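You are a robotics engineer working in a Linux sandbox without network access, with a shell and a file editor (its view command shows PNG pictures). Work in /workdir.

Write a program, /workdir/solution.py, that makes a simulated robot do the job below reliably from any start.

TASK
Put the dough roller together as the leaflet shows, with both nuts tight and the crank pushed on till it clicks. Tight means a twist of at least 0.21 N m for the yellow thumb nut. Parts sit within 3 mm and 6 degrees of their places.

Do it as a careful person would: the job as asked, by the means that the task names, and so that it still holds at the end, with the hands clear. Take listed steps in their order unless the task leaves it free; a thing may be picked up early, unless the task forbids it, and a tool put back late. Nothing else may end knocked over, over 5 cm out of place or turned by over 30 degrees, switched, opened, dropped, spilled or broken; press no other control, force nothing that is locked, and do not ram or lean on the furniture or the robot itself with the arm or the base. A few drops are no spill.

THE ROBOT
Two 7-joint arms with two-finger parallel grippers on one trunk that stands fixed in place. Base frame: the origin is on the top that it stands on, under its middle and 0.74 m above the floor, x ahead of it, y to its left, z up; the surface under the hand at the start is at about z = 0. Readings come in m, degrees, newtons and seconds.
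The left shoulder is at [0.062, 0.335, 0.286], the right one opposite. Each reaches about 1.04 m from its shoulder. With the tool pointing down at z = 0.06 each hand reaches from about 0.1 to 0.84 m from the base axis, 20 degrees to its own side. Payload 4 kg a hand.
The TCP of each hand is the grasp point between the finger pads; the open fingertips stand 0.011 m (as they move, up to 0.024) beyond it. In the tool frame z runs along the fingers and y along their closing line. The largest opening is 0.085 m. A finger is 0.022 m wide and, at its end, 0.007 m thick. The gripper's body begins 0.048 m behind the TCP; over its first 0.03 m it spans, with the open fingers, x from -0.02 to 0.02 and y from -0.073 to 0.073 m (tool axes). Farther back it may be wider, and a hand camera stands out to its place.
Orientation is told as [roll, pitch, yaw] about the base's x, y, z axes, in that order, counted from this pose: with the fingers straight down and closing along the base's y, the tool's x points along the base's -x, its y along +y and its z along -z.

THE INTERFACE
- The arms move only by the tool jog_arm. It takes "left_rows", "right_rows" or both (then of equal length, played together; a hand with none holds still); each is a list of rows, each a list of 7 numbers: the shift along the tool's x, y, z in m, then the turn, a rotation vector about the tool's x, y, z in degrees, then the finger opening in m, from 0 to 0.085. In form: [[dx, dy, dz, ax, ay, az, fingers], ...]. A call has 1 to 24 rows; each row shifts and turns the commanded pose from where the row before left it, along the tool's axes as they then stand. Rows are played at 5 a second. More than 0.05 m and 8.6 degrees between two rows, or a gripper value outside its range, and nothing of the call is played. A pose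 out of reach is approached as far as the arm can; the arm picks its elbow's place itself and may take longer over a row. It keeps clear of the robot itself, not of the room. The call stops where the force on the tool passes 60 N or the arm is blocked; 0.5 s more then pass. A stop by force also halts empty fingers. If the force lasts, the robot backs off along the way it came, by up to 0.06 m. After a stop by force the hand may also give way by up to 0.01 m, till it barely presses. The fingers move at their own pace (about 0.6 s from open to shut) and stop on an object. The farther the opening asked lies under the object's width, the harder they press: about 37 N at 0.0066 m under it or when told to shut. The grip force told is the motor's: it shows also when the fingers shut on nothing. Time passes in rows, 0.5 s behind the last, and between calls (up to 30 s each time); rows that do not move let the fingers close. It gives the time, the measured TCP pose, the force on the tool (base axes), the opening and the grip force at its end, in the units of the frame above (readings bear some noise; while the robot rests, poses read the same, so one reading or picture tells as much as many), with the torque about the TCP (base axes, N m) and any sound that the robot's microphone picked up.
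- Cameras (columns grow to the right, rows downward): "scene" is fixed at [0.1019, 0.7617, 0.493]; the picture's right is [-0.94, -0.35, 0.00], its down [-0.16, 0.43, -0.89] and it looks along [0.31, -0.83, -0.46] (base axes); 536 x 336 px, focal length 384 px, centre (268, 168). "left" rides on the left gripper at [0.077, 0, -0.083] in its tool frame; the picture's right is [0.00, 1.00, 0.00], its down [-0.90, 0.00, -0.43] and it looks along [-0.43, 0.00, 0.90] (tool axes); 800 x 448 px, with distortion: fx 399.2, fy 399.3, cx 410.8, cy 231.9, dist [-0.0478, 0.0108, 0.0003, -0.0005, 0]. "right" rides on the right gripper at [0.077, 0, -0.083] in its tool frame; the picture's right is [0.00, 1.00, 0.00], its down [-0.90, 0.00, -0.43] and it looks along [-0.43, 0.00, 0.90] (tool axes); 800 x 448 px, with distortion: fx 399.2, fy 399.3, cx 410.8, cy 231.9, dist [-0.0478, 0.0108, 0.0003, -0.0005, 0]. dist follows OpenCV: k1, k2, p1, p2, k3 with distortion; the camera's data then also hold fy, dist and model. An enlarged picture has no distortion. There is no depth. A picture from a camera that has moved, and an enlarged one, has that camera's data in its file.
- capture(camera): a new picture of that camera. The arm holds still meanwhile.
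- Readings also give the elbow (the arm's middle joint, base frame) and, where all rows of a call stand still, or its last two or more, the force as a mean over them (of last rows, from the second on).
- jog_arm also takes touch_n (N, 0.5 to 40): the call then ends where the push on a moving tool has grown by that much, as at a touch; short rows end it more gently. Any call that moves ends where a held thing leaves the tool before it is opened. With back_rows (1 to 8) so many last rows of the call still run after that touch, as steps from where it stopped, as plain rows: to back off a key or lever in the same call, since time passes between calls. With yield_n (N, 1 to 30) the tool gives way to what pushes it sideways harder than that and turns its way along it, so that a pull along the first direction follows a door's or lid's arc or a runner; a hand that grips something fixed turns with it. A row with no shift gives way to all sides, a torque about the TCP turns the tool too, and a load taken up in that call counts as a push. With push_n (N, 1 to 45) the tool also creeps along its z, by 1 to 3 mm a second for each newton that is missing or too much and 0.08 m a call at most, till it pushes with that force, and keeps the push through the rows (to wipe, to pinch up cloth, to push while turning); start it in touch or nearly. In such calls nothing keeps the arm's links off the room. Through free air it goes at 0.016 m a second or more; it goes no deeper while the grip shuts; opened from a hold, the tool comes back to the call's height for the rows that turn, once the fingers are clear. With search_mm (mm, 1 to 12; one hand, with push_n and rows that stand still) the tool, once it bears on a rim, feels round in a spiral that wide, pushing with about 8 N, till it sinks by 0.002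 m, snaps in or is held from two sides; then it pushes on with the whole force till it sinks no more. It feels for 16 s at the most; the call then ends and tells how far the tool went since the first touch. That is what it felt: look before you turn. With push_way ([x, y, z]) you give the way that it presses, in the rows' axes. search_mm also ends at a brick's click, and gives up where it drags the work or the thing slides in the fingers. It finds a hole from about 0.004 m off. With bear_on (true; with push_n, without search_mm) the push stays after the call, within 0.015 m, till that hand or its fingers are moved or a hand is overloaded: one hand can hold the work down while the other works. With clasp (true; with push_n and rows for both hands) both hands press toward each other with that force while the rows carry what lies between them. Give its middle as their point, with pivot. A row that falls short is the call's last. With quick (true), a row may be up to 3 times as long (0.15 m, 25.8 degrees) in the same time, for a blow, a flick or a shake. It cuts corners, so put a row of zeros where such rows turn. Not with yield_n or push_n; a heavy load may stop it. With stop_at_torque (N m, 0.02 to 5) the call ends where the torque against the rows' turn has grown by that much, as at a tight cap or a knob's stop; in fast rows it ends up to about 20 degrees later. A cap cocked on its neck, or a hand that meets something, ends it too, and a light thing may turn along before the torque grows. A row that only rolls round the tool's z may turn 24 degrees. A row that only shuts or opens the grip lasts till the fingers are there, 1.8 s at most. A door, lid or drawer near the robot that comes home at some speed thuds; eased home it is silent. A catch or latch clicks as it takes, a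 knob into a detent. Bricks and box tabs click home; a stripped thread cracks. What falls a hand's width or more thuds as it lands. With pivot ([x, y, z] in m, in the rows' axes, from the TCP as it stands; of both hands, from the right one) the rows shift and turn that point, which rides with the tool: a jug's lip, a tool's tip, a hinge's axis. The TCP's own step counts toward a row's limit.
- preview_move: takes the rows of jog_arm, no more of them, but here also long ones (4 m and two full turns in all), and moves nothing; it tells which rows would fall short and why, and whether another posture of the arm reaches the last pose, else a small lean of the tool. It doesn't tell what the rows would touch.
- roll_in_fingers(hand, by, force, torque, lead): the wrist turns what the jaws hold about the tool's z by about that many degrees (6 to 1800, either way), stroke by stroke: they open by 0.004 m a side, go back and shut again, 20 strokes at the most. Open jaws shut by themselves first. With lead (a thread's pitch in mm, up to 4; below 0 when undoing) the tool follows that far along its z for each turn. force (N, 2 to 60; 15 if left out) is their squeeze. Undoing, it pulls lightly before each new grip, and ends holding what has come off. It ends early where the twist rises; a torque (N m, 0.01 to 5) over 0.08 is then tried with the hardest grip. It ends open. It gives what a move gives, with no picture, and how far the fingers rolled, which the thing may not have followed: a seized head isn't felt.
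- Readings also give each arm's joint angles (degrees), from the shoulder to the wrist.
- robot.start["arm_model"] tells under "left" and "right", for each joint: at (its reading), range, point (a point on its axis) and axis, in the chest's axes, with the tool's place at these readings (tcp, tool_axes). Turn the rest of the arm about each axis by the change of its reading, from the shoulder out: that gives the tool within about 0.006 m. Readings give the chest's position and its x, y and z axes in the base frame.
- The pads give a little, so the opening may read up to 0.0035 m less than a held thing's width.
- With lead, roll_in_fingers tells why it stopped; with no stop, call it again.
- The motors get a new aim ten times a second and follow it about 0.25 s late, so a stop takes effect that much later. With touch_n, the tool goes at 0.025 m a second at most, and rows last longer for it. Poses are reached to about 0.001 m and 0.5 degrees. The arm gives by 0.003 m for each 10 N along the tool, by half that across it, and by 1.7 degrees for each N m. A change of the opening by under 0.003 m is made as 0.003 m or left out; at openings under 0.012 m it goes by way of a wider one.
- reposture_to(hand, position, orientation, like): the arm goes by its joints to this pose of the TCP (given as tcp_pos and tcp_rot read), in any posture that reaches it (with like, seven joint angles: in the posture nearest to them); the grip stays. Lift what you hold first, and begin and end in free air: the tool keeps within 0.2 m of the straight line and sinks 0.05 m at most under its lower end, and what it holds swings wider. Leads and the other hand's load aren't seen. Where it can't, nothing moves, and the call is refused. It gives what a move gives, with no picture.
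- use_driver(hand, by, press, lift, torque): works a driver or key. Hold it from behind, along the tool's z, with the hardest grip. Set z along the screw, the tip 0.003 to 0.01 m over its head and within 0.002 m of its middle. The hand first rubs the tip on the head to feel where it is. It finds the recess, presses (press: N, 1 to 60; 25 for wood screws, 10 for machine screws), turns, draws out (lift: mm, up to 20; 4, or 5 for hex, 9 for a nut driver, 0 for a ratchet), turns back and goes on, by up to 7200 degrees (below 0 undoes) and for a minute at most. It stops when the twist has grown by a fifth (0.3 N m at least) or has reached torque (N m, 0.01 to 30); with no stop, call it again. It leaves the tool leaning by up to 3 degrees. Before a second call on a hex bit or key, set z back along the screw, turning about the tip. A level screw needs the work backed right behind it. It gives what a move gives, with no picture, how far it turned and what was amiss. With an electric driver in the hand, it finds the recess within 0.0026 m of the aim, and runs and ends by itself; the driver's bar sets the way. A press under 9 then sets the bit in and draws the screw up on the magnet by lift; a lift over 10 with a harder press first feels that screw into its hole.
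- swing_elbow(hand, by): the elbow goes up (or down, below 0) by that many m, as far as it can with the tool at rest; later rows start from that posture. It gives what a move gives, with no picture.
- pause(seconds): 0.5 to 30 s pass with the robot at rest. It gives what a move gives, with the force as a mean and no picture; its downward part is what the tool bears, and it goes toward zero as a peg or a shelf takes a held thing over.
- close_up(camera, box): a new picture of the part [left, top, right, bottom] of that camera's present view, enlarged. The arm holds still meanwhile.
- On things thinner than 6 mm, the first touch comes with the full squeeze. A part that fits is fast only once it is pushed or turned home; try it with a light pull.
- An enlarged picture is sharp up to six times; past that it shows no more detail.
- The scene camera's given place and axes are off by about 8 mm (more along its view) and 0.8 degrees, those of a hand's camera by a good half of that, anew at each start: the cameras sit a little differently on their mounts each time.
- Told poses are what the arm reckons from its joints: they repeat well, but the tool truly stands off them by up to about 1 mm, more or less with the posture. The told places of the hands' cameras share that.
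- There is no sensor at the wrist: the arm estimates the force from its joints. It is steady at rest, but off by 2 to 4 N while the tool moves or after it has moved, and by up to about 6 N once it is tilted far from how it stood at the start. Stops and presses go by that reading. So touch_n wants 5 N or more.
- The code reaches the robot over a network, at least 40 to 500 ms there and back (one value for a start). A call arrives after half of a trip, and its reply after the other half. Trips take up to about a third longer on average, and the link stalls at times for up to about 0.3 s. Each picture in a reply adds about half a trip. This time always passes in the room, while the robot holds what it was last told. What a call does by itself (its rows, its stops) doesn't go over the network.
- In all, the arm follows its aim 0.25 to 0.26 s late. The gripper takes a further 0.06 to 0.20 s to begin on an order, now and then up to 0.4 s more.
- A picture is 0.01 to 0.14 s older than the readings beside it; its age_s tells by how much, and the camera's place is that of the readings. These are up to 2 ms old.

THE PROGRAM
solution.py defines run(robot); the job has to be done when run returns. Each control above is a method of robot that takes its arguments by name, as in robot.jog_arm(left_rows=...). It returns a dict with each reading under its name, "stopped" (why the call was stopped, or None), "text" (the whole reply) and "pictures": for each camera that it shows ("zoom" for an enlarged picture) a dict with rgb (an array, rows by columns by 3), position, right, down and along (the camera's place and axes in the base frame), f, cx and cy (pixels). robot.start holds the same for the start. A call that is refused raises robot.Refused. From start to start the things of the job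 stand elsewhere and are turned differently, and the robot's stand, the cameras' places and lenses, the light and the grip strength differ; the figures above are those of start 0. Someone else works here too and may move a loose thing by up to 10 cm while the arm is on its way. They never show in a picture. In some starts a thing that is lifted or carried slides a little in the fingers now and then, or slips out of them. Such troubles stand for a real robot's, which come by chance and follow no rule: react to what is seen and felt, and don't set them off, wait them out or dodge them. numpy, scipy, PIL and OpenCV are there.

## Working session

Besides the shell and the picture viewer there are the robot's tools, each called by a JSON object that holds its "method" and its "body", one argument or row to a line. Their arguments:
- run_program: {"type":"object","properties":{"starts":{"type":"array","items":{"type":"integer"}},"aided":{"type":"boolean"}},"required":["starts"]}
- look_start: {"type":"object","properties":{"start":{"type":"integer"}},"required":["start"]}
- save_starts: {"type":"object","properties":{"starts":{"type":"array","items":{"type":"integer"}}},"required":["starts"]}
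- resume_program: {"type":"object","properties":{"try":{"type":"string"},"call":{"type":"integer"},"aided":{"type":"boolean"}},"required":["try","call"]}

Start 0 reads:
time: 0.0
left_tcp_pos: [0.369, 0.0721, 0.3339]
left_tcp_rot: [-0.1, -0.1, 0.0]
left_contact_force: [0.0, 0.0, 0.0]
left_moment: [0.0, 0.0, 0.0]
left_grip_width: 0.0852
left_grip_force: 0.1
left_joint angles: [22.8, 14.1, -22.1, 86.4, 5.3, 80.4, 134.9]
left_elbow: [0.154, 0.297, 0.695]
right_tcp_pos: [0.4663, -0.2788, 0.361]
right_tcp_rot: [0.1, -0.1, -0.1]
right_contact_force: [0.0, 0.0, 0.0]
right_moment: [0.0, 0.0, 0.0]
right_grip_width: 0.0852
right_grip_force: 0.0
right_joint angles: [-36.5, 26.0, -69.3, 79.9, 24.2, 90.2, 149.3]
right_elbow: [0.199, -0.444, 0.667]
chest position: [0.0001, 0.0, 0.2859]
chest axes: [[1.0, 0.0004, 0.0], [-0.0004, 1.0, 0.0], [0.0, 0.0, 1.0]]
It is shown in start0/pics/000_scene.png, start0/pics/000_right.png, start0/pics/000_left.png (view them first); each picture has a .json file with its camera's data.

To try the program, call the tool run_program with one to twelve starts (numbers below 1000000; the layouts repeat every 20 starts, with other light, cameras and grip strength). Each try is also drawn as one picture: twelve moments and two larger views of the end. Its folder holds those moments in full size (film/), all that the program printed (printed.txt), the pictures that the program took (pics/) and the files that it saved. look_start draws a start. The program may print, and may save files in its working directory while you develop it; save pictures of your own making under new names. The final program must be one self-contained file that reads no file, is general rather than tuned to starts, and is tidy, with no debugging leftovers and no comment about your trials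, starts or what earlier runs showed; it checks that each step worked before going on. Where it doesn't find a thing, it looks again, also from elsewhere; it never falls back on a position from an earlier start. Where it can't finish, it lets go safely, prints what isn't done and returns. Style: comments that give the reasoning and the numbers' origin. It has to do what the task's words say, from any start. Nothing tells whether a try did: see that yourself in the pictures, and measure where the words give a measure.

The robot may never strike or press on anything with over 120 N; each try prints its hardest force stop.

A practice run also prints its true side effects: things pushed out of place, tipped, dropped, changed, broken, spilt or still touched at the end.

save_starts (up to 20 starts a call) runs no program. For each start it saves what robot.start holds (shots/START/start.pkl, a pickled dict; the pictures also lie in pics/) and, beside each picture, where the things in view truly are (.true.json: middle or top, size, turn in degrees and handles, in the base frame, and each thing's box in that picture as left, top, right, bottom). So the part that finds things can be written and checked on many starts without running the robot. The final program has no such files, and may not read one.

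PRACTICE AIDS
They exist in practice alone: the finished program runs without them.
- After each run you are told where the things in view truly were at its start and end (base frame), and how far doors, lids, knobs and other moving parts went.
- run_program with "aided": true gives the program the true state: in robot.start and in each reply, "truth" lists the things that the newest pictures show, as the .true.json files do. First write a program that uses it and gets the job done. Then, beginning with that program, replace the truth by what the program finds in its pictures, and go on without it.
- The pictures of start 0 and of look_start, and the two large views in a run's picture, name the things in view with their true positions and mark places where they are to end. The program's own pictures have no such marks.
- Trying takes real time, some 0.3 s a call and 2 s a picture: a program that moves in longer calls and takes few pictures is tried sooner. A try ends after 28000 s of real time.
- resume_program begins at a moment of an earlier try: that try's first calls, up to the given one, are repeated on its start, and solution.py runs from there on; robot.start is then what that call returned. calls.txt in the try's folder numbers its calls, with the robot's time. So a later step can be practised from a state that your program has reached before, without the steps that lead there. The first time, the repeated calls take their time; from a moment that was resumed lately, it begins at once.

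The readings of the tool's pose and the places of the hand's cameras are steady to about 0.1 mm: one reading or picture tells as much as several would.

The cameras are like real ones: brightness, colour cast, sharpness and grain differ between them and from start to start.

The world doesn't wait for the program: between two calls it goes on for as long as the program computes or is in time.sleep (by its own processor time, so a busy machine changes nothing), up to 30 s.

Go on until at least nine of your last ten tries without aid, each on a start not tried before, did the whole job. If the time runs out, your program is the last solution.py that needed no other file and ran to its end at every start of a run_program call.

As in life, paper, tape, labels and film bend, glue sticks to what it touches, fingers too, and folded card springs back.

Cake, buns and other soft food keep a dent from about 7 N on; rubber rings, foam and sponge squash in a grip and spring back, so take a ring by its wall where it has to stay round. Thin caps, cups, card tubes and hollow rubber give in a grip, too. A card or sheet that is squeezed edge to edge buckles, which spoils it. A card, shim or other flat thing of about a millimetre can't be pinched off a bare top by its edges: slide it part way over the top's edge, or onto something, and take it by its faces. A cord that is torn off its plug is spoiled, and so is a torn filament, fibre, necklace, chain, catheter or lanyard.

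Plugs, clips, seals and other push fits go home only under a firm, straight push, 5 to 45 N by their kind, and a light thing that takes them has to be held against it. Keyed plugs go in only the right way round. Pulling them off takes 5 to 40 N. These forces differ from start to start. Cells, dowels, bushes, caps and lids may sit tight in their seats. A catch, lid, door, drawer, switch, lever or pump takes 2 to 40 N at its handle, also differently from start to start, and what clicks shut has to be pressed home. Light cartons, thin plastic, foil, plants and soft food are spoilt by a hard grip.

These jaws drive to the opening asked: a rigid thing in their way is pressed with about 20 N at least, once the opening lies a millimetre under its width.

```bash
cd /workdir; ls -laR . | head -50; cat start0/pics/*.json; nproc; free -g; python3 --version
```

```text
.:
total 16
drwxr-xr-x  4 agent agent 4096 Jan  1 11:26 .
drwxr-xr-x 22 root  root  4096 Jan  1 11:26 ..
drwxr-xr-x  2 agent agent 4096 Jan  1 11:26 pics
drwxr-xr-x  3 agent agent 4096 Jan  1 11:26 start0

./pics:
total 8
drwxr-xr-x 2 agent agent 4096 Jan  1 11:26 .
drwxr-xr-x 4 agent agent 4096 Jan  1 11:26 ..

./start0:
total 12
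drwxr-xr-x 3 agent agent 4096 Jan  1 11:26 .
drwxr-xr-x 4 agent agent 4096 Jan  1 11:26 ..
drwxr-xr-x 2 agent agent 4096 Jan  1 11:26 pics

./start0/pics:
total 1204
drwxr-xr-x 2 agent agent   4096 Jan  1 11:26 .
drwxr-xr-x 3 agent agent   4096 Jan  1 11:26 ..
-rw-r--r-- 1 agent agent    275 Jan  1  1970 000_left.json
-rw-r--r-- 1 agent agent 432195 Jan  1  1970 000_left.png
-rw-r--r-- 1 agent agent    274 Jan  1  1970 000_right.json
-rw-r--r-- 1 agent agent 517652 Jan  1  1970 000_right.png
-rw-r--r-- 1 agent agent    198 Jan  1  1970 000_scene.json
-rw-r--r-- 1 agent agent 257568 Jan  1  1970 000_scene.png
{"position": [0.2919, 0.0721, 0.4167], "right": [-0.001, 1.0, -0.0011], "down": [0.9022, 0.0015, 0.4313], "along": [0.4313, -0.0006, -0.9022], "f": 399.2, "cx": 410.8, "cy": 231.9, "fy": 399.3, "dist": [-0.0478, 0.0108, 0.0003, -0.0005, 0], "model": "radial", "age_s": 0.112}{"position": [0.3891, -0.279, 0.4443], "right": [0.0001, 1.0, 0.0011], "down": [0.9023, -0.0006, 0.4312], "along": [0.4312, 0.0009, -0.9023], "f": 399.2, "cx": 410.8, "cy": 231.9, "fy": 399.3, "dist": [-0.0478, 0.0108, 0.0003, -0.0005, 0], "model": "radial", "age_s": 0.106}{"position": [0.1019, 0.7617, 0.493], "right": [-0.9365, -0.3508, 0.0], "down": [-0.1609, 0.4294, -0.8887], "along": [0.3117, -0.8322, -0.4586], "f": 383.7, "cx": 268.0, "cy": 168.0, "age_s": 0.099}2
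               total        used        free      shared  buff/cache   available
Mem:               3           0           3           0           0           3
Swap:              0           0           0
Python 3.13.15
```

View /workdir/start0/pics/000_scene.png

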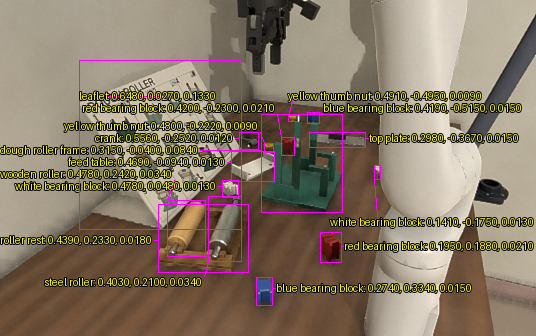

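View /workdir/start0/pics/000_right.png

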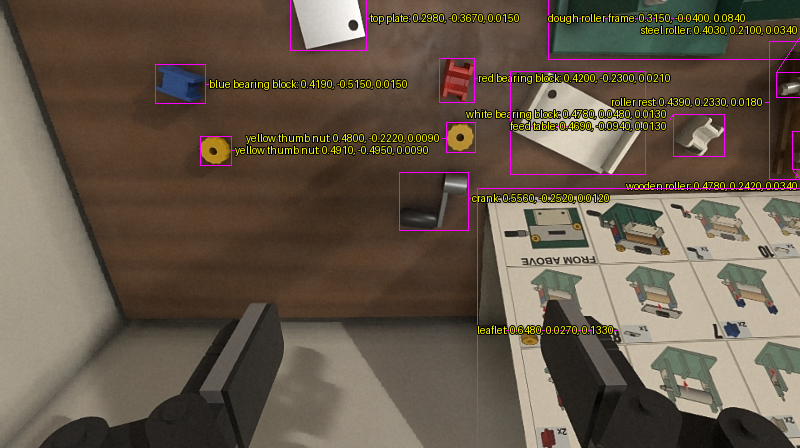

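View /workdir/start0/pics/000_left.png

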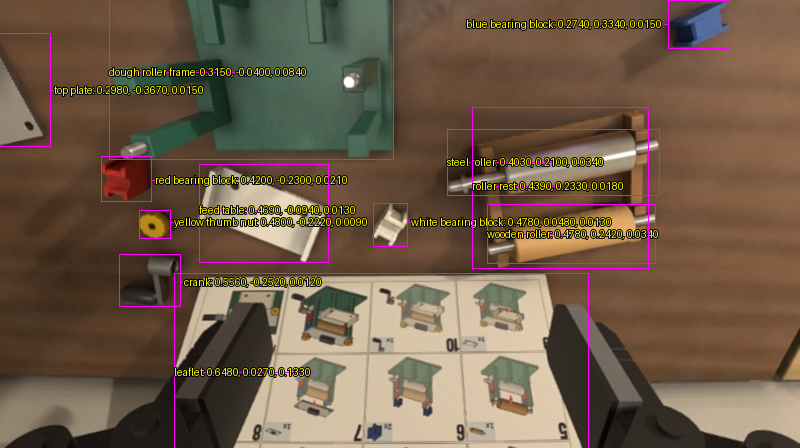

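{"method": "save_starts", "body": {
  "starts": [0,1,2,3,4,5,6,7,8,9,10,11,12,13,14,15,16,17,18,19]
}}

```text
shots/0: start.pkl, pics/000_scene.true.json, pics/000_right.true.json, pics/000_left.true.json
shots/1: start.pkl, pics/000_scene.true.json, pics/000_right.true.json, pics/000_left.true.json
shots/2: start.pkl, pics/000_scene.true.json, pics/000_right.true.json, pics/000_left.true.json
shots/3: start.pkl, pics/000_scene.true.json, pics/000_right.true.json, pics/000_left.true.json
shots/4: start.pkl, pics/000_scene.true.json, pics/000_right.true.json, pics/000_left.true.json
shots/5: start.pkl, pics/000_scene.true.json, pics/000_right.true.json, pics/000_left.true.json
shots/6: start.pkl, pics/000_scene.true.json, pics/000_right.true.json, pics/000_left.true.json
shots/7: start.pkl, pics/000_scene.true.json, pics/000_right.true.json, pics/000_left.true.json
shots/8: start.pkl, pics/000_scene.true.json, pics/000_right.true.json, pics/000_left.true.json
shots/9: start.pkl, pics/000_scene.true.json, pics/000_right.true.json, pics/000_left.true.json
shots/10: start.pkl, pics/000_scene.true.json, pics/000_right.true.json, pics/000_left.true.json
shots/11: start.pkl, pics/000_scene.true.json, pics/000_right.true.json, pics/000_left.true.json
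shots/12: start.pkl, pics/000_scene.true.json, pics/000_right.true.json, pics/000_left.true.json
shots/13: start.pkl, pics/000_scene.true.json, pics/000_right.true.json, pics/000_left.true.json
shots/14: start.pkl, pics/000_scene.true.json, pics/000_right.true.json, pics/000_left.true.json
shots/15: start.pkl, pics/000_scene.true.json, pics/000_right.true.json, pics/000_left.true.json
shots/16: start.pkl, pics/000_scene.true.json, pics/000_right.true.json, pics/000_left.true.json
shots/17: start.pkl, pics/000_scene.true.json, pics/000_right.true.json, pics/000_left.true.json
shots/18: start.pkl, pics/000_scene.true.json, pics/000_right.true.json, pics/000_left.true.json
shots/19: start.pkl, pics/000_scene.true.json, pics/000_right.true.json, pics/000_left.true.json
```

```bash
cd /workdir; ls shots/0 shots/0/pics; cat shots/0/pics/000_scene.true.json; echo; python3 -c "
import pickle
d=pickle.load(open('shots/0/start.pkl','rb'))
for k,v in d.items():
    if k=='pictures':
        for c,p in v.items(): print(c,{a:(b if a!='rgb' else b.shape) for a,b in p.items()})
    else: print(k,v)
"; pip list 2>/dev/null
```

```text
shots/0:
pics
start.pkl

shots/0/pics:
000_left.json
000_left.png
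000_left.true.json
000_right.json
000_right.png
000_right.true.json
000_scene.json
000_scene.png
000_scene.true.json
{"time_s": 0.0, "things": [{"name": "white bearing block", "centre": [0.478, 0.048, 0.013], "size": [0.023, 0.036, 0.027], "yaw": 60.0, "tilt": 0, "foot_top_z": [0.0, 0.027], "box": [222, 180, 238, 197]}, {"name": "white bearing block", "centre": [0.141, -0.175, 0.013], "size": [0.023, 0.036, 0.027], "yaw": 20.0, "tilt": 0, "foot_top_z": [0.0, 0.027], "box": [374, 165, 380, 179]}, {"name": "red bearing block", "centre": [0.195, 0.188, 0.021], "size": [0.023, 0.036, 0.043], "yaw": -136.0, "tilt": 0, "foot_top_z": [0.0, 0.043], "box": [320, 232, 341, 262]}, {"name": "red bearing block", "centre": [0.42, -0.23, 0.021], "size": [0.023, 0.036, 0.043], "yaw": -102.0, "tilt": 0, "foot_top_z": [0.0, 0.043], "box": [281, 137, 294, 155]}, {"name": "blue bearing block", "centre": [0.274, 0.334, 0.015], "size": [0.023, 0.036, 0.029], "yaw": 27.0, "tilt": 0, "foot_top_z": [0.0, 0.029], "box": [256, 277, 272, 305]}, {"name": "blue bearing block", "centre": [0.419, -0.515, 0.015], "size": [0.023, 0.036, 0.029], "yaw": 158.0, "tilt": 0, "foot_top_z": [0.0, 0.029], "box": [307, 112, 319, 123]}, {"name": "steel roller", "centre": [0.403, 0.21, 0.034], "size": [0.039, 0.039, 0.208], "yaw": 13.0, "tilt": 90, "foot_top_z": [0.014, 0.054], "box": [208, 196, 241, 261]}, {"name": "wooden roller", "centre": [0.478, 0.242, 0.034], "size": [0.039, 0.039, 0.178], "yaw": 13.0, "tilt": 90, "foot_top_z": [0.014, 0.054], "box": [167, 200, 205, 256]}, {"name": "top plate", "centre": [0.298, -0.367, 0.015], "size": [0.174, 0.062, 0.029], "yaw": 10.0, "tilt": 0, "foot_top_z": [0.0, 0.029], "box": [309, 132, 365, 147]}, {"name": "feed table", "centre": [0.469, -0.094, 0.013], "size": [0.124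, 0.068, 0.026], "yaw": -115.0, "tilt": 0, "foot_top_z": [0.0, 0.026], "box": [231, 151, 274, 181]}, {"name": "crank", "centre": [0.556, -0.252, 0.012], "size": [0.074, 0.024, 0.07], "yaw": -9.0, "tilt": 89, "foot_top_z": [-0.001, 0.025], "box": [239, 132, 258, 149]}, {"name": "yellow thumb nut", "centre": [0.491, -0.495, 0.009], "size": [0.03, 0.03, 0.018], "yaw": 108.0, "tilt": 0, "foot_top_z": [0.0, 0.018], "box": [288, 115, 297, 121]}, {"name": "yellow thumb nut", "centre": [0.48, -0.222, 0.009], "size": [0.03, 0.03, 0.018], "yaw": -86.0, "tilt": 0, "foot_top_z": [0.0, 0.018], "box": [264, 143, 273, 152]}, {"name": "dough roller frame", "centre": [0.315, -0.04, 0.084], "size": [0.184, 0.16, 0.168], "yaw": -90.0, "tilt": 0, "foot_top_z": [0.0, 0.168], "box": [261, 114, 342, 212]}, {"name": "roller rest", "centre": [0.439, 0.233, 0.018], "size": [0.17, 0.14, 0.036], "yaw": -77.0, "tilt": 0, "foot_top_z": [0.0, 0.036], "box": [158, 204, 248, 272]}, {"name": "leaflet", "centre": [0.648, 0.027, 0.133], "size": [0.42, 0.193, 0.265], "yaw": -89.0, "tilt": 0, "foot_top_z": [0.0, 0.265], "box": [79, 60, 241, 229]}]}
stopped None
text time: 0.0
left_tcp_pos: [0.369, 0.0721, 0.3339]
left_tcp_rot: [-0.1, -0.1, 0.0]
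left_contact_force: [0.0, 0.0, 0.0]
left_moment: [0.0, 0.0, 0.0]
left_grip_width: 0.0852
left_grip_force: 0.1
left_joint angles: [22.8, 14.1, -22.1, 86.4, 5.3, 80.4, 134.9]
left_elbow: [0.154, 0.297, 0.695]
right_tcp_pos: [0.4663, -0.2788, 0.361]
right_tcp_rot: [0.1, -0.1, -0.1]
right_contact_force: [0.0, 0.0, 0.0]
right_moment: [0.0, 0.0, 0.0]
right_grip_width: 0.0852
right_grip_force: 0.0
right_joint angles: [-36.5, 26.0, -69.3, 79.9, 24.2, 90.2, 149.3]
right_elbow: [0.199, -0.444, 0.667]
chest position: [0.0001, 0.0, 0.2859]
chest axes: [[1.0, 0.0004, 0.0], [-0.0004, 1.0, 0.0], [0.0, 0.0, 1.0]]
time 0.0
left_tcp_pos [0.369, 0.0721, 0.3339]
left_tcp_rot [-0.1, -0.1, 0.0]
left_contact_force [0.0, 0.0, 0.0]
left_moment [0.0, 0.0, 0.0]
left_grip_width 0.0852
left_grip_force 0.1
left_joint angles [22.8, 14.1, -22.1, 86.4, 5.3, 80.4, 134.9]
left_elbow [0.154, 0.297, 0.695]
right_tcp_pos [0.4663, -0.2788, 0.361]
right_tcp_rot [0.1, -0.1, -0.1]
right_contact_force [0.0, 0.0, 0.0]
right_moment [0.0, 0.0, 0.0]
right_grip_width 0.0852
right_grip_force 0.0
right_joint angles [-36.5, 26.0, -69.3, 79.9, 24.2, 90.2, 149.3]
right_elbow [0.199, -0.444, 0.667]
chest position [0.0001, 0.0, 0.2859]
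chest axes [[1.0, 0.0004, 0.0], [-0.0004, 1.0, 0.0], [0.0, 0.0, 1.0]]
scene {'position': array([0.1019, 0.7617, 0.493 ]), 'right': array([-0.9365, -0.3508,  0.    ]), 'down': array([-0.1609,  0.4294, -0.8887]), 'along': array([ 0.3117, -0.8322, -0.4586]), 'f': 383.7, 'cx': 268.0, 'cy': 168.0, 'age_s': 0.099, 'rgb': (336, 536, 3)}
right {'position': array([ 0.3891, -0.279 ,  0.4443]), 'right': array([1.0e-04, 1.0e+00, 1.1e-03]), 'down': array([ 9.023e-01, -6.000e-04,  4.312e-01]), 'along': array([ 4.312e-01,  9.000e-04, -9.023e-01]), 'f': 399.2, 'cx': 410.8, 'cy': 231.9, 'fy': 399.3, 'dist': array([-0.0478,  0.0108,  0.0003, -0.0005,  0.    ]), 'model': 'radial', 'age_s': 0.106, 'rgb': (448, 800, 3)}
left {'position': array([0.2919, 0.0721, 0.4167]), 'right': array([-0.001 ,  1.    , -0.0011]), 'down': array([0.9022, 0.0015, 0.4313]), 'along': array([ 4.313e-01, -6.000e-04, -9.022e-01]), 'f': 399.2, 'cx': 410.8, 'cy': 231.9, 'fy': 399.3, 'dist': array([-0.0478,  0.0108,  0.0003, -0.0005,  0.    ]), 'model': 'radial', 'age_s': 0.112, 'rgb': (448, 800, 3)}
arm_model {'left': {'at': [22.76, 14.07, -22.05, 86.44, 5.32, 80.43, 134.94], 'range': [[-175.0, 175.0], [-126.0, 126.0], [-175.0, 175.0], [2.0, 145.0], [-175.0, 175.0], [-117.0, 117.0], [-175.0, 175.0]], 'point': [[0.06, 0.33, -0.1283], [0.0621, 0.335, 0.0], [0.1117, 0.3211, 0.2041], [0.1545, 0.2967, 0.4088], [0.2952, 0.1466, 0.375], [0.3688, 0.0725, 0.3576], [0.3689, 0.0722, 0.1901]], 'axis': [[0.0, 0.0, -1.0], [0.3868, 0.9222, 0.0], [0.2242, -0.094, 0.97], [0.6944, 0.7138, -0.0913], [0.6964, -0.6985, -0.1647], [0.7082, 0.706, 0.0001], [0.0012, -0.001, -1.0]], 'slides': [False, False, False, False, False, False, False], 'tcp': [0.3691, 0.072, 0.0481], 'tool_axes': [[-1.0, 0.0004, -0.0012], [0.0004, 1.0, -0.001], [0.0012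, -0.001, -1.0]]}, 'right': {'at': [-36.52, 26.04, -69.31, 79.94, 24.21, 90.16, 149.34], 'range': [[-175.0, 175.0], [-126.0, 126.0], [-175.0, 175.0], [2.0, 145.0], [-175.0, 175.0], [-117.0, 117.0], [-175.0, 175.0]], 'point': [[0.06, -0.33, -0.1283], [0.0568, -0.3343, 0.0], [0.1272, -0.3944, 0.1891], [0.1985, -0.4443, 0.3807], [0.375, -0.3333, 0.3842], [0.4661, -0.2793, 0.3847], [0.4661, -0.2789, 0.2172]], 'axis': [[0.0, 0.0, 1.0], [0.595, 0.8037, 0.0], [-0.3528, 0.2612, -0.8985], [-0.4653, 0.7841, 0.4107], [-0.8609, -0.5087, -0.0043], [-0.5087, 0.861, 0.0006], [-0.001, -0.0013, 1.0]], 'slides': [False, False, False, False, False, False, False], 'tcp': [0.4663, -0.2788, 0.0752], 'tool_axes': [[-1.0, 0.0014, -0.001], [0.0014, 1.0, 0.0013], [0.001, 0.0013, -1.0]]}}
```

```bash
cd /workdir; python3 -c "
import json,pickle
for s in range(20):
    th={}
    for c in ['scene','left','right']:
        for t in json.load(open(f'shots/{s}/pics/000_{c}.true.json'))['things']:
            th[(t['name'],tuple(t['centre']))]=t
    d=pickle.load(open(f'shots/{s}/start.pkl','rb'))
    print(s,len(th),d['left_tcp_pos'],d['left_tcp_rot'],d['right_tcp_pos'],d['right_tcp_rot'],d['pictures']['scene']['position'],d['chest position'])
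    for k,t in sorted(th.items()):
        print('    ',t['name'],t['centre'],t['size'],t['yaw'],t['tilt'], [x for x in t if x not in ('name','centre','size','yaw','tilt','foot_top_z','box')])
" | head -150; python3 -c "
import cv2,scipy,numpy,PIL; print(cv2.__version__,scipy.__version__,numpy.__version__,PIL.__version__)
import matplotlib"; which gcc g++ cc
```

```text
0 16 [0.369, 0.0721, 0.3339] [-0.1, -0.1, 0.0] [0.4663, -0.2788, 0.361] [0.1, -0.1, -0.1] [0.1019 0.7617 0.493 ] [0.0001, 0.0, 0.2859]
     blue bearing block [0.274, 0.334, 0.015] [0.023, 0.036, 0.029] 27.0 0 []
     blue bearing block [0.419, -0.515, 0.015] [0.023, 0.036, 0.029] 158.0 0 []
     crank [0.556, -0.252, 0.012] [0.074, 0.024, 0.07] -9.0 89 []
     dough roller frame [0.315, -0.04, 0.084] [0.184, 0.16, 0.168] -90.0 0 []
     feed table [0.469, -0.094, 0.013] [0.124, 0.068, 0.026] -115.0 0 []
     leaflet [0.648, 0.027, 0.133] [0.42, 0.193, 0.265] -89.0 0 []
     red bearing block [0.195, 0.188, 0.021] [0.023, 0.036, 0.043] -136.0 0 []
     red bearing block [0.42, -0.23, 0.021] [0.023, 0.036, 0.043] -102.0 0 []
     roller rest [0.439, 0.233, 0.018] [0.17, 0.14, 0.036] -77.0 0 []
     steel roller [0.403, 0.21, 0.034] [0.039, 0.039, 0.208] 13.0 90 []
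     top plate [0.298, -0.367, 0.015] [0.174, 0.062, 0.029] 10.0 0 []
     white bearing block [0.141, -0.175, 0.013] [0.023, 0.036, 0.027] 20.0 0 []
     white bearing block [0.478, 0.048, 0.013] [0.023, 0.036, 0.027] 60.0 0 []
     wooden roller [0.478, 0.242, 0.034] [0.039, 0.039, 0.178] 13.0 90 []
     yellow thumb nut [0.48, -0.222, 0.009] [0.03, 0.03, 0.018] -86.0 0 []
     yellow thumb nut [0.491, -0.495, 0.009] [0.03, 0.03, 0.018] 108.0 0 []
1 15 [0.5374, 0.0802, 0.32] [-0.1, 0.0, 0.1] [0.403, -0.4284, 0.3023] [0.0, 0.0, 0.1] [-0.1258  0.3862  0.9869] [-0.0, -0.0001, 0.2858]
     blue bearing block [0.228, 0.09, 0.015] [0.023, 0.036, 0.029] -125.0 0 []
     blue bearing block [0.252, -0.342, 0.015] [0.023, 0.036, 0.029] -51.0 0 []
     crank [0.544, -0.492, 0.012] [0.074, 0.024, 0.07] -3.0 89 []
     dough roller frame [0.315, -0.14, 0.084] [0.184, 0.16, 0.168] -90.0 0 []
     feed table [0.133, -0.113, 0.013] [0.124, 0.068, 0.026] -131.0 0 []
     leaflet [0.624, -0.125, 0.133] [0.42, 0.193, 0.265] -90.0 0 []
     red bearing block [0.084, 0.215, 0.021] [0.023, 0.036, 0.043] -107.0 0 []
     red bearing block [0.441, -0.478, 0.021] [0.023, 0.036, 0.043] -37.0 0 []
     roller rest [0.361, 0.146, 0.018] [0.17, 0.14, 0.036] -84.0 0 []
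     steel roller [0.323, 0.127, 0.034] [0.039, 0.039, 0.208] 6.0 90 []
     top plate [0.418, -0.329, 0.015] [0.174, 0.062, 0.029] -6.0 0 []
     white bearing block [0.069, 0.148, 0.013] [0.023, 0.036, 0.027] 88.0 0 []
     white bearing block [0.273, -0.437, 0.013] [0.023, 0.036, 0.027] -46.0 0 []
     wooden roller [0.401, 0.15, 0.034] [0.039, 0.039, 0.178] 6.0 90 []
     yellow thumb nut [0.463, -0.155, 0.009] [0.03, 0.03, 0.018] -12.0 0 []
2 16 [0.4059, 0.2174, 0.3257] [0.0, -0.2, 0.0] [0.4243, -0.177, 0.3124] [0.0, 0.0, 0.1] [ 0.1048 -0.0448  1.1206] [0.0, -0.0, 0.2858]
     blue bearing block [0.165, 0.204, 0.015] [0.023, 0.036, 0.029] 148.0 0 []
     blue bearing block [0.453, -0.063, 0.015] [0.023, 0.036, 0.029] 124.0 0 []
     crank [0.518, -0.279, 0.012] [0.074, 0.024, 0.07] 27.0 89 []
     dough roller frame [0.315, 0.06, 0.084] [0.184, 0.16, 0.168] -90.0 0 []
     feed table [0.46, 0.077, 0.013] [0.124, 0.068, 0.026] 96.0 0 []
     leaflet [0.644, 0.06, 0.133] [0.42, 0.193, 0.265] -90.0 0 []
     red bearing block [0.3, 0.311, 0.021] [0.023, 0.036, 0.043] -100.0 0 []
     red bearing block [0.46, -0.419, 0.021] [0.023, 0.036, 0.043] 117.0 0 []
     roller rest [0.426, 0.303, 0.018] [0.17, 0.14, 0.036] -80.0 0 []
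     steel roller [0.389, 0.282, 0.034] [0.039, 0.039, 0.208] 10.0 90 []
     top plate [0.309, -0.188, 0.015] [0.174, 0.062, 0.029] -110.0 0 []
     white bearing block [0.197, 0.353, 0.013] [0.023, 0.036, 0.027] -118.0 0 []
     white bearing block [0.358, -0.37, 0.013] [0.023, 0.036, 0.027] 36.0 0 []
     wooden roller [0.465, 0.31, 0.034] [0.039, 0.039, 0.178] 10.0 90 []
     yellow thumb nut [0.077, -0.206, 0.009] [0.03, 0.03, 0.018] 169.0 0 []
     yellow thumb nut [0.191, 0.049, 0.009] [0.03, 0.03, 0.018] -69.0 0 []
3 14 [0.4518, 0.3019, 0.3373] [0.1, -0.1, 0.0] [0.3728, -0.0517, 0.3555] [0.0, 0.0, 0.0] [-0.5875  0.8625  1.4632] [-0.0, -0.0002, 0.2857]
     blue bearing block [0.168, 0.31, 0.015] [0.023, 0.036, 0.029] 25.0 0 []
     blue bearing block [0.191, -0.046, 0.015] [0.023, 0.036, 0.029] 174.0 0 []
     crank [0.513, -0.188, 0.012] [0.074, 0.024, 0.07] -16.0 89 []
     dough roller frame [0.265, 0.11, 0.084] [0.184, 0.16, 0.168] -90.0 0 []
     feed table [0.397, -0.082, 0.013] [0.124, 0.068, 0.026] -91.0 0 []
     leaflet [0.559, 0.147, 0.133] [0.42, 0.193, 0.265] -90.0 0 []
     red bearing block [0.047, 0.12, 0.021] [0.023, 0.036, 0.043] -46.0 0 []
     roller rest [0.313, 0.393, 0.018] [0.17, 0.14, 0.036] -114.0 0 []
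     steel roller [0.27, 0.396, 0.034] [0.039, 0.039, 0.208] -24.0 90 []
     top plate [0.26, -0.349, 0.015] [0.174, 0.062, 0.029] 7.0 0 []
     white bearing block [0.121, 0.106, 0.013] [0.023, 0.036, 0.027] 128.0 0 []
     wooden roller [0.349, 0.377, 0.034] [0.039, 0.039, 0.178] -24.0 90 []
     yellow thumb nut [0.254, -0.133, 0.009] [0.03, 0.03, 0.018] 13.0 0 []
     yellow thumb nut [0.286, -0.035, 0.009] [0.03, 0.03, 0.018] -128.0 0 []
4 16 [0.4491, 0.3895, 0.3086] [0.0, -0.1, 0.1] [0.4565, -0.0574, 0.2619] [0.0, -0.1, -0.1] [-0.2196  0.0096  1.4159] [-0.0001, -0.0, 0.2858]
     blue bearing block [0.116, 0.171, 0.015] [0.023, 0.036, 0.029] 104.0 0 []
     blue bearing block [0.432, -0.228, 0.015] [0.023, 0.036, 0.029] 81.0 0 []
     crank [0.539, -0.236, 0.012] [0.074, 0.024, 0.07] 0.0 89 []
     dough roller frame [0.315, 0.11, 0.084] [0.184, 0.16, 0.168] -90.0 0 []
     feed table [0.463, -0.033, 0.013] [0.124, 0.068, 0.026] -86.0 0 []
     leaflet [0.639, 0.041, 0.133] [0.42, 0.193, 0.265] -91.0 0 []
     red bearing block [0.128, 0.056, 0.021] [0.023, 0.036, 0.043] -76.0 0 []
     red bearing block [0.565, 0.357, 0.021] [0.023, 0.036, 0.043] -34.0 0 []
     roller rest [0.372, 0.38, 0.018] [0.17, 0.14, 0.036] -83.0 0 []
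     steel roller [0.334, 0.36, 0.034] [0.039, 0.039, 0.208] 8.0 90 []
     top plate [0.345, -0.103, 0.015] [0.174, 0.062, 0.029] -105.0 0 []
     white bearing block [0.161, 0.273, 0.013] [0.023, 0.036, 0.027] -22.0 0 []
     white bearing block [0.167, 0.196, 0.013] [0.023, 0.036, 0.027] 174.0 0 []
     wooden roller [0.412, 0.385, 0.034] [0.039, 0.039, 0.178] 7.0 90 []
     yellow thumb nut [0.234, -0.181, 0.009] [0.03, 0.03, 0.018] 12.0 0 []
     yellow thumb nut [0.297, -0.316, 0.009] [0.03, 0.03, 0.018] 70.0 0 []
5 14 [0.361, 0.1052, 0.362] [0.0, 0.0, 0.0] [0.4109, -0.2067, 0.3608] [0.0, 0.0, 0.0] [-0.1278 -0.4288  0.8866] [0.0003, -0.0001, 0.2858]
     blue bearing block [0.111, -0.059, 0.015] [0.023, 0.036, 0.029] -46.0 0 []
     blue bearing block [0.233, 0.241, 0.015] [0.023, 0.036, 0.029] -76.0 0 []
     crank [0.551, -0.246, 0.012] [0.074, 0.024, 0.07] -23.0 89 []
     dough roller frame [0.315, 0.01, 0.084] [0.184, 0.16, 0.168] -90.0 0 []
     feed table [0.441, -0.164, 0.013] [0.124, 0.068, 0.026] -98.0 0 []
     leaflet [0.637, 0.109, 0.133] [0.42, 0.193, 0.265] -92.0 0 []
     red bearing block [0.202, -0.103, 0.021] [0.023, 0.036, 0.043] -18.0 0 []
     red bearing block [0.443, 0.104, 0.021] [0.023, 0.036, 0.043] -101.0 0 []
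     roller rest [0.376, 0.282, 0.018] [0.17, 0.14, 0.036] -72.0 0 []
     steel roller [0.342, 0.255, 0.034] [0.039, 0.039, 0.208] 19.0 90 []
     top plate [0.321, -0.214, 0.015] [0.174, 0.062, 0.029] 92.0 0 []
     white bearing block [0.136, -0.178, 0.013] [0.023, 0.036, 0.027] 166.0 0 []
     white bearing block [0.195, 0.19, 0.013] [0.023, 0.036, 0.027] 43.0 0 []
     wooden roller [0.414, 0.294, 0.034] [0.039, 0.039, 0.178] 19.0 90 []
6 16 [0.43, 0.3331, 0.3674] [0.0, 0.0, 0.1] [0.3742, -0.0444, 0.3164] [0.0, 0.0, -0.1] [-0.1154  0.3476  1.4209] [-0.0, -0.0002, 0.2856]
     blue bearing block [0.148, 0.472, 0.015] [0.023, 0.036, 0.029] -61.0 0 []
     blue bearing block [0.19, -0.133, 0.015] [0.023, 0.036, 0.029] -155.0 0 []
     crank [0.474, -0.145, 0.012] [0.074, 0.024, 0.07] -1.0 89 []
     dough roller frame [0.315, 0.16, 0.084] [0.184, 0.16, 0.168] -90.0 0 []
     feed table [0.329, -0.28, 0.013] [0.124, 0.068, 0.026] -87.0 0 []
     leaflet [0.653, 0.14, 0.133] [0.42, 0.193, 0.265] -90.0 0 []
     red bearing block [0.076, -0.218, 0.021] [0.023, 0.036, 0.043] -20.0 0 []
     red bearing block [0.489, 0.313, 0.021] [0.023, 0.036, 0.043] 164.0 0 []
     roller rest [0.348, 0.429, 0.018] [0.17, 0.14, 0.036] -78.0 0 []
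     steel roller [0.311, 0.406, 0.034] [0.039, 0.039, 0.208] 12.0 90 []
     top plate [0.359, -0.09, 0.015] [0.174, 0.062, 0.029] -110.0 0 []
     white bearing block [0.116, 0.002, 0.013] [0.023, 0.036, 0.027] -173.0 0 []
     white bearing block [0.196, 0.257, 0.013] [0.023, 0.036, 0.027] -141.0 0 []
     wooden roller [0.387, 0.437, 0.034] [0.039, 0.039, 0.178] 12.0 90 []
     yellow thumb nut [0.447, 0.164, 0.009] [0.03, 0.03, 0.018] 117.0 0 []
     yellow thumb nut [0.502, -0.034, 0.009] [0.03, 0.03, 0.018] 150.0 0 []
7 16 [0.4877, 0.4256, 0.317] [0.0, 0.0, 0.0] [0.4531, -0.0764, 0.3114] [0.1, 0.1, -0.1] [-0.365   0.7028  0.6926] [0.0001, -0.0001, 0.2859]
     blue bearing block [0.063, 0.228, 0.015] [0.023, 0.036, 0.029] -173.0 0 []
     blue bearing block [0.122, -0.027, 0.015] [0.023, 0.036, 0.029] -107.0 0 []
     crank [0.425, -0.248, 0.012] [0.074, 0.024, 0.07] -17.0 89 []
     dough roller frame [0.265, 0.11, 0.084] [0.184, 0.16, 0.168] -90.0 0 []
     feed table [0.241, -0.055, 0.013] [0.124, 0.068, 0.026] 178.0 0 []
     leaflet [0.597, 0.058, 0.133] [0.42, 0.193, 0.265] -92.0 0 []
     red bearing block [0.063, 0.103, 0.021] [0.023, 0.036, 0.043] 117.0 0 []
     red bearing block [0.444, 0.295, 0.021] [0.023, 0.036, 0.043] 96.0 0 []
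     roller rest [0.3, 0.346, 0.018] [0.17, 0.14, 0.036] -111.0 0 []
     steel roller [0.257, 0.346, 0.034] [0.039, 0.039, 0.208] -21.0 90 []
     top plate [0.278, -0.203, 0.015] [0.174, 0.062, 0.029] 83.0 0 []
     white bearing block [0.134, 0.09, 0.013] [0.023, 0.036, 0.027] 21.0 0 []
     white bearing block [0.381, 0.163, 0.013] [0.023, 0.036, 0.027] 21.0 0 []
     wooden roller [0.337, 0.331, 0.034] [0.039, 0.039, 0.178] -21.0 90 []
     yellow thumb nut [-0.009, -0.214, 0.009] [0.03, 0.03, 0.018] -163.0 0 []
     yellow thumb nut [0.138, -0.226, 0.009] [0.03, 0.03, 0.018] 79.0 0 []
8 16 [0.4505, 0.0913, 0.2988] [0.0, 0.0, 0.0] [0.4547, -0.299, 0.2892] [0.0, -0.1, 0.0] [-0.0384  0.0121  1.0944] [0.0001, -0.0001, 0.2858]
     blue bearing block [0.251, -0.172, 0.015] [0.023, 0.036, 0.029] -53.0 0 []
     blue bearing block [0.538, 0.362, 0.015] [0.023, 0.036, 0.029] -82.0 0 []
     crank [0.559, -0.301, 0.012] [0.074, 0.024, 0.07] -25.0 89 []
     dough roller frame [0.315, 0.01, 0.084] [0.184, 0.16, 0.168] -90.0 0 []
     feed table [0.157, -0.105, 0.013] [0.124, 0.068, 0.026] 67.0 0 []
     leaflet [0.638, 0.036, 0.133] [0.42, 0.193, 0.265] -90.0 0 []
     red bearing block [0.112, 0.149, 0.021] [0.023, 0.036, 0.043] 128.0 0 []
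     red bearing block [0.214, -0.405, 0.021] [0.023, 0.036, 0.043] -82.0 0 []
     roller rest [0.348, 0.255, 0.018] [0.17, 0.14, 0.036] -76.0 0 []
     steel roller [0.313, 0.231, 0.034] [0.039, 0.039, 0.208] 15.0 90 []
     top plate [0.363, -0.245, 0.015] [0.174, 0.062, 0.029] -86.0 0 []
     white bearing block [0.44, -0.037, 0.013] [0.023, 0.036, 0.027] 98.0 0 []
     white bearing block [0.489, 0.085, 0.013] [0.023, 0.036, 0.027] -33.0 0 []
     wooden roller [0.387, 0.265, 0.034] [0.039, 0.039, 0.178] 14.0 90 []
     yellow thumb nut [0.193, -0.266, 0.009] [0.03, 0.03, 0.018] 141.0 0 []
     yellow thumb nut [0.441, -0.135, 0.009] [0.03, 0.03, 0.018] -126.0 0 []
9 16 [0.3953, 0.4703, 0.3368] [0.0, 0.0, 0.0] [0.3743, 0.0367, 0.2972] [0.0, 0.0, 0.0] [-0.2649 -0.3477  0.7954] [-0.0001, -0.0, 0.2857]
     blue bearing block [0.088, -0.123, 0.015] [0.023, 0.036, 0.029] 177.0 0 []
4.12.0 1.16.1 2.3.5 12.3.0Traceback (most recent call last):
  File "<string>", line 11, in <module>
    print('    ',t['name'],t['centre'],t['size'],t['yaw'],t['tilt'], [x for x in t if x not in ('name','centre','size','yaw','tilt','foot_top_z','box')])
    ~~~~~^^^^^^^^^^^^^^^^^^^^^^^^^^^^^^^^^^^^^^^^^^^^^^^^^^^^^^^^^^^^^^^^^^^^^^^^^^^^^^^^^^^^^^^^^^^^^^^^^^^^^^^^^^^^^^^^^^^^^^^^^^^^^^^^^^^^^^^^^^^^^^^^
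BrokenPipeError: [Errno 32] Broken pipe
Traceback (most recent call last):
  File "<string>", line 3, in <module>
    import matplotlib
ModuleNotFoundError: No module named 'matplotlib'
which: no gcc in (/usr/local/sbin:/usr/local/bin:/usr/sbin:/usr/bin:/sbin:/bin)
which: no g++ in (/usr/local/sbin:/usr/local/bin:/usr/sbin:/usr/bin:/sbin:/bin)
which: no cc in (/usr/local/sbin:/usr/local/bin:/usr/sbin:/usr/bin:/sbin:/bin)
```

```bash
cd /workdir; mkdir -p tmp; python3 -c "
import cv2,numpy as np
ims=[cv2.imread(f'shots/{s}/pics/000_scene.png') for s in range(20)]
rows=[np.hstack(ims[i*3:i*3+3]) for i in range(3)]
cv2.imwrite('tmp/a.png',np.vstack(rows))
rows=[np.hstack(ims[9+i*3:9+i*3+3]) for i in range(3)]
cv2.imwrite('tmp/b.png',np.vstack(rows))
"
```

```text
(no output)
```

View /workdir/tmp/a.png

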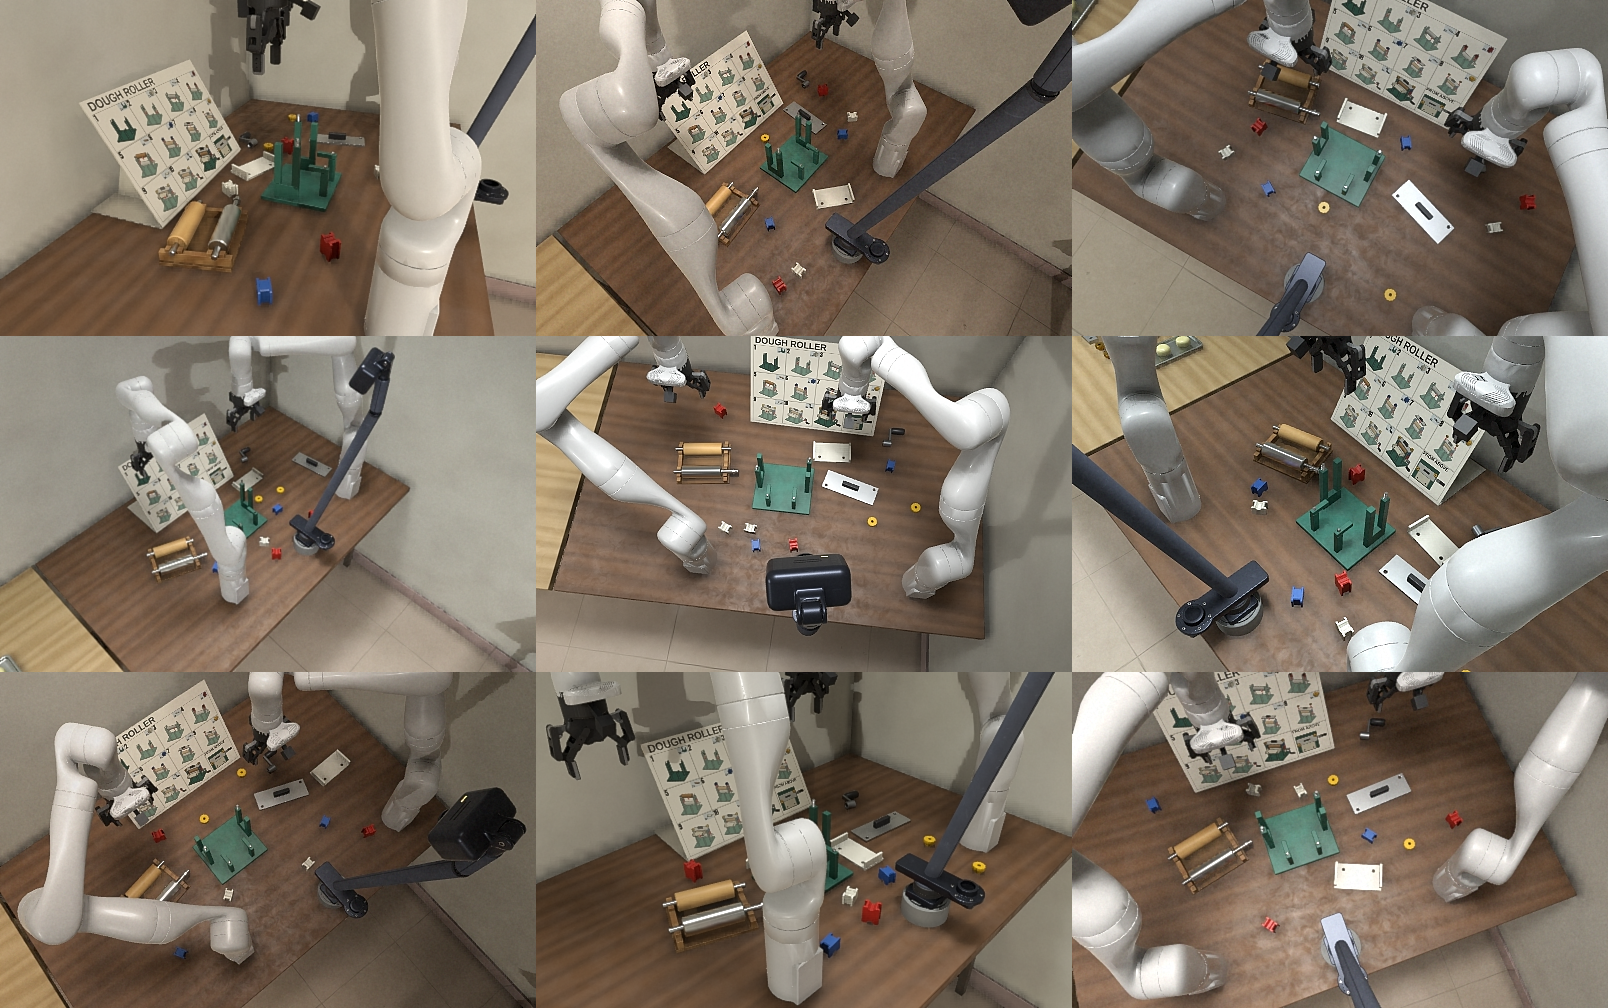

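```bash
cd /workdir; cat > tmp/lay.py <<'E'
import json,pickle,numpy as np,cv2
def truth(s):
    th={}
    for c in ['scene','left','right']:
        for t in json.load(open(f'shots/{s}/pics/000_{c}.true.json'))['things']:
            th[(t['name'],tuple(t['centre']))]=t
    return list(th.values())
if __name__=='__main__':
    ims=[]
    for s in range(20):
        T=truth(s)
        im=np.full((300,460,3),255,np.uint8)
        P=lambda x,y:(int(230-y*350),int(270-x*350))
        for t in T:
            c=t['centre'];sz=t['size'];a=np.radians(t['yaw'])
            sx,sy=sz[0],sz[1]
            if 'roller' in t['name'] and t['tilt']>45: sy=sz[2]
            if t['name']=='crank': sy=sz[2]
            u=np.array([np.cos(a),np.sin(a)]);v=np.array([-u[1],u[0]])
            pts=np.array([P(*(np.array(c[:2])+i*u*sx/2+j*v*sy/2)) for i,j in [(1,1),(1,-1),(-1,-1),(-1,1)]])
            col={'whi':(150,150,150),'red':(0,0,255),'blu':(255,0,0),'yel':(0,200,220),'dou':(0,140,0),'cra':(0,0,0),'top':(200,0,200),'fee':(200,200,0)}.get(t['name'][:3],(40,90,150))
            cv2.polylines(im,[pts],True,col,1,cv2.LINE_AA)
        for y in (.33,-.33): cv2.circle(im,P(.06,y),16,(0,0,0),1)
        cv2.circle(im,P(0,0),3,(0,0,0),1)
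        cv2.putText(im,f'{s} n={len(T)}',(5,15),0,.5,(0,0,0))
        ims.append(im)
    cv2.imwrite('tmp/lay.png',np.vstack([np.hstack(ims[i*4:i*4+4]) for i in range(5)]))
    for n in ['dough roller frame','leaflet','crank','roller rest','top plate','feed table']:
        print(n,[ (t['centre'][0],t['centre'][1],t['yaw']) for s in range(20) for t in truth(s) if t['name']==n])
    A=np.array([t['centre'] for s in range(20) for t in truth(s) if 'block' in t['name'] or 'nut' in t['name']]);print(A.min(0),A.max(0))
E
python3 tmp/lay.py
```

```text
dough roller frame [(0.315, -0.04, -90.0), (0.315, -0.14, -90.0), (0.315, 0.06, -90.0), (0.265, 0.11, -90.0), (0.315, 0.11, -90.0), (0.315, 0.01, -90.0), (0.315, 0.16, -90.0), (0.265, 0.11, -90.0), (0.315, 0.01, -90.0), (0.265, 0.16, -90.0), (0.315, 0.16, -90.0), (0.265, -0.09, -90.0), (0.315, -0.04, -90.0), (0.315, 0.11, -90.0), (0.315, -0.04, -90.0), (0.265, 0.11, -90.0), (0.315, 0.11, -90.0), (0.265, 0.11, -90.0), (0.315, 0.06, -90.0), (0.315, 0.06, -90.0)]
leaflet [(0.648, 0.027, -89.0), (0.624, -0.125, -90.0), (0.644, 0.06, -90.0), (0.559, 0.147, -90.0), (0.639, 0.041, -91.0), (0.637, 0.109, -92.0), (0.653, 0.14, -90.0), (0.597, 0.058, -92.0), (0.638, 0.036, -90.0), (0.565, 0.155, -92.0), (0.62, 0.107, -85.0), (0.591, -0.095, -90.0), (0.647, -0.053, -91.0), (0.645, 0.021, -89.0), (0.628, -0.102, -89.0), (0.594, 0.11, -90.0), (0.639, 0.119, -93.0), (0.59, 0.11, -89.0), (0.636, 0.066, -85.0), (0.645, 0.063, -90.0)]
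crank [(0.556, -0.252, -9.0), (0.544, -0.492, -3.0), (0.518, -0.279, 27.0), (0.513, -0.188, -16.0), (0.539, -0.236, 0.0), (0.551, -0.246, -23.0), (0.474, -0.145, -1.0), (0.425, -0.248, -17.0), (0.559, -0.301, -25.0), (0.452, -0.198, -6.0), (0.376, -0.223, -4.0), (0.464, -0.454, -36.0), (0.533, -0.369, -1.0), (0.383, -0.103, 18.0), (0.478, -0.395, -21.0), (0.418, -0.195, -3.0), (0.399, -0.238, -34.0), (0.385, -0.245, -8.0), (0.475, -0.277, 13.0), (0.597, -0.214, 35.0)]
roller rest [(0.439, 0.233, -77.0), (0.361, 0.146, -84.0), (0.426, 0.303, -80.0), (0.313, 0.393, -114.0), (0.372, 0.38, -83.0), (0.376, 0.282, -72.0), (0.348, 0.429, -78.0), (0.3, 0.346, -111.0), (0.348, 0.255, -76.0), (0.286, 0.461, -91.0), (0.445, 0.442, -97.0), (0.364, 0.212, -88.0), (0.416, 0.251, -79.0), (0.397, 0.368, -93.0), (0.304, 0.252, -67.0), (0.378, 0.394, -88.0), (0.409, 0.389, -91.0), (0.316, 0.346, -116.0), (0.336, 0.342, -79.0), (0.42, 0.36, -112.0)]
top plate [(0.298, -0.367, 10.0), (0.418, -0.329, -6.0), (0.309, -0.188, -110.0), (0.26, -0.349, 7.0), (0.345, -0.103, -105.0), (0.321, -0.214, 92.0), (0.359, -0.09, -110.0), (0.278, -0.203, 83.0), (0.363, -0.245, -86.0), (0.288, -0.114, -88.0), (0.269, -0.029, 12.0), (0.317, -0.358, -93.0), (0.249, -0.441, -159.0), (0.191, -0.096, -164.0), (0.028, -0.163, 104.0), (0.329, -0.099, -92.0), (0.417, -0.107, -169.0), (0.165, -0.166, 158.0), (0.153, -0.172, -10.0), (0.228, -0.196, -11.0)]
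feed table [(0.469, -0.094, -115.0), (0.133, -0.113, -131.0), (0.46, 0.077, 96.0), (0.397, -0.082, -91.0), (0.463, -0.033, -86.0), (0.441, -0.164, -98.0), (0.329, -0.28, -87.0), (0.241, -0.055, 178.0), (0.157, -0.105, 67.0), (0.407, 0.006, 95.0), (0.441, -0.066, -79.0), (0.426, -0.204, -88.0), (0.461, -0.225, -138.0), (0.491, -0.278, -67.0), (0.46, -0.219, -72.0), (0.426, 0.058, -82.0), (0.245, -0.324, 10.0), (0.423, 0.129, 101.0), (0.401, -0.133, -58.0), (0.413, -0.155, -107.0)]
[-0.009 -0.544  0.009] [0.611 0.513 0.021]
```

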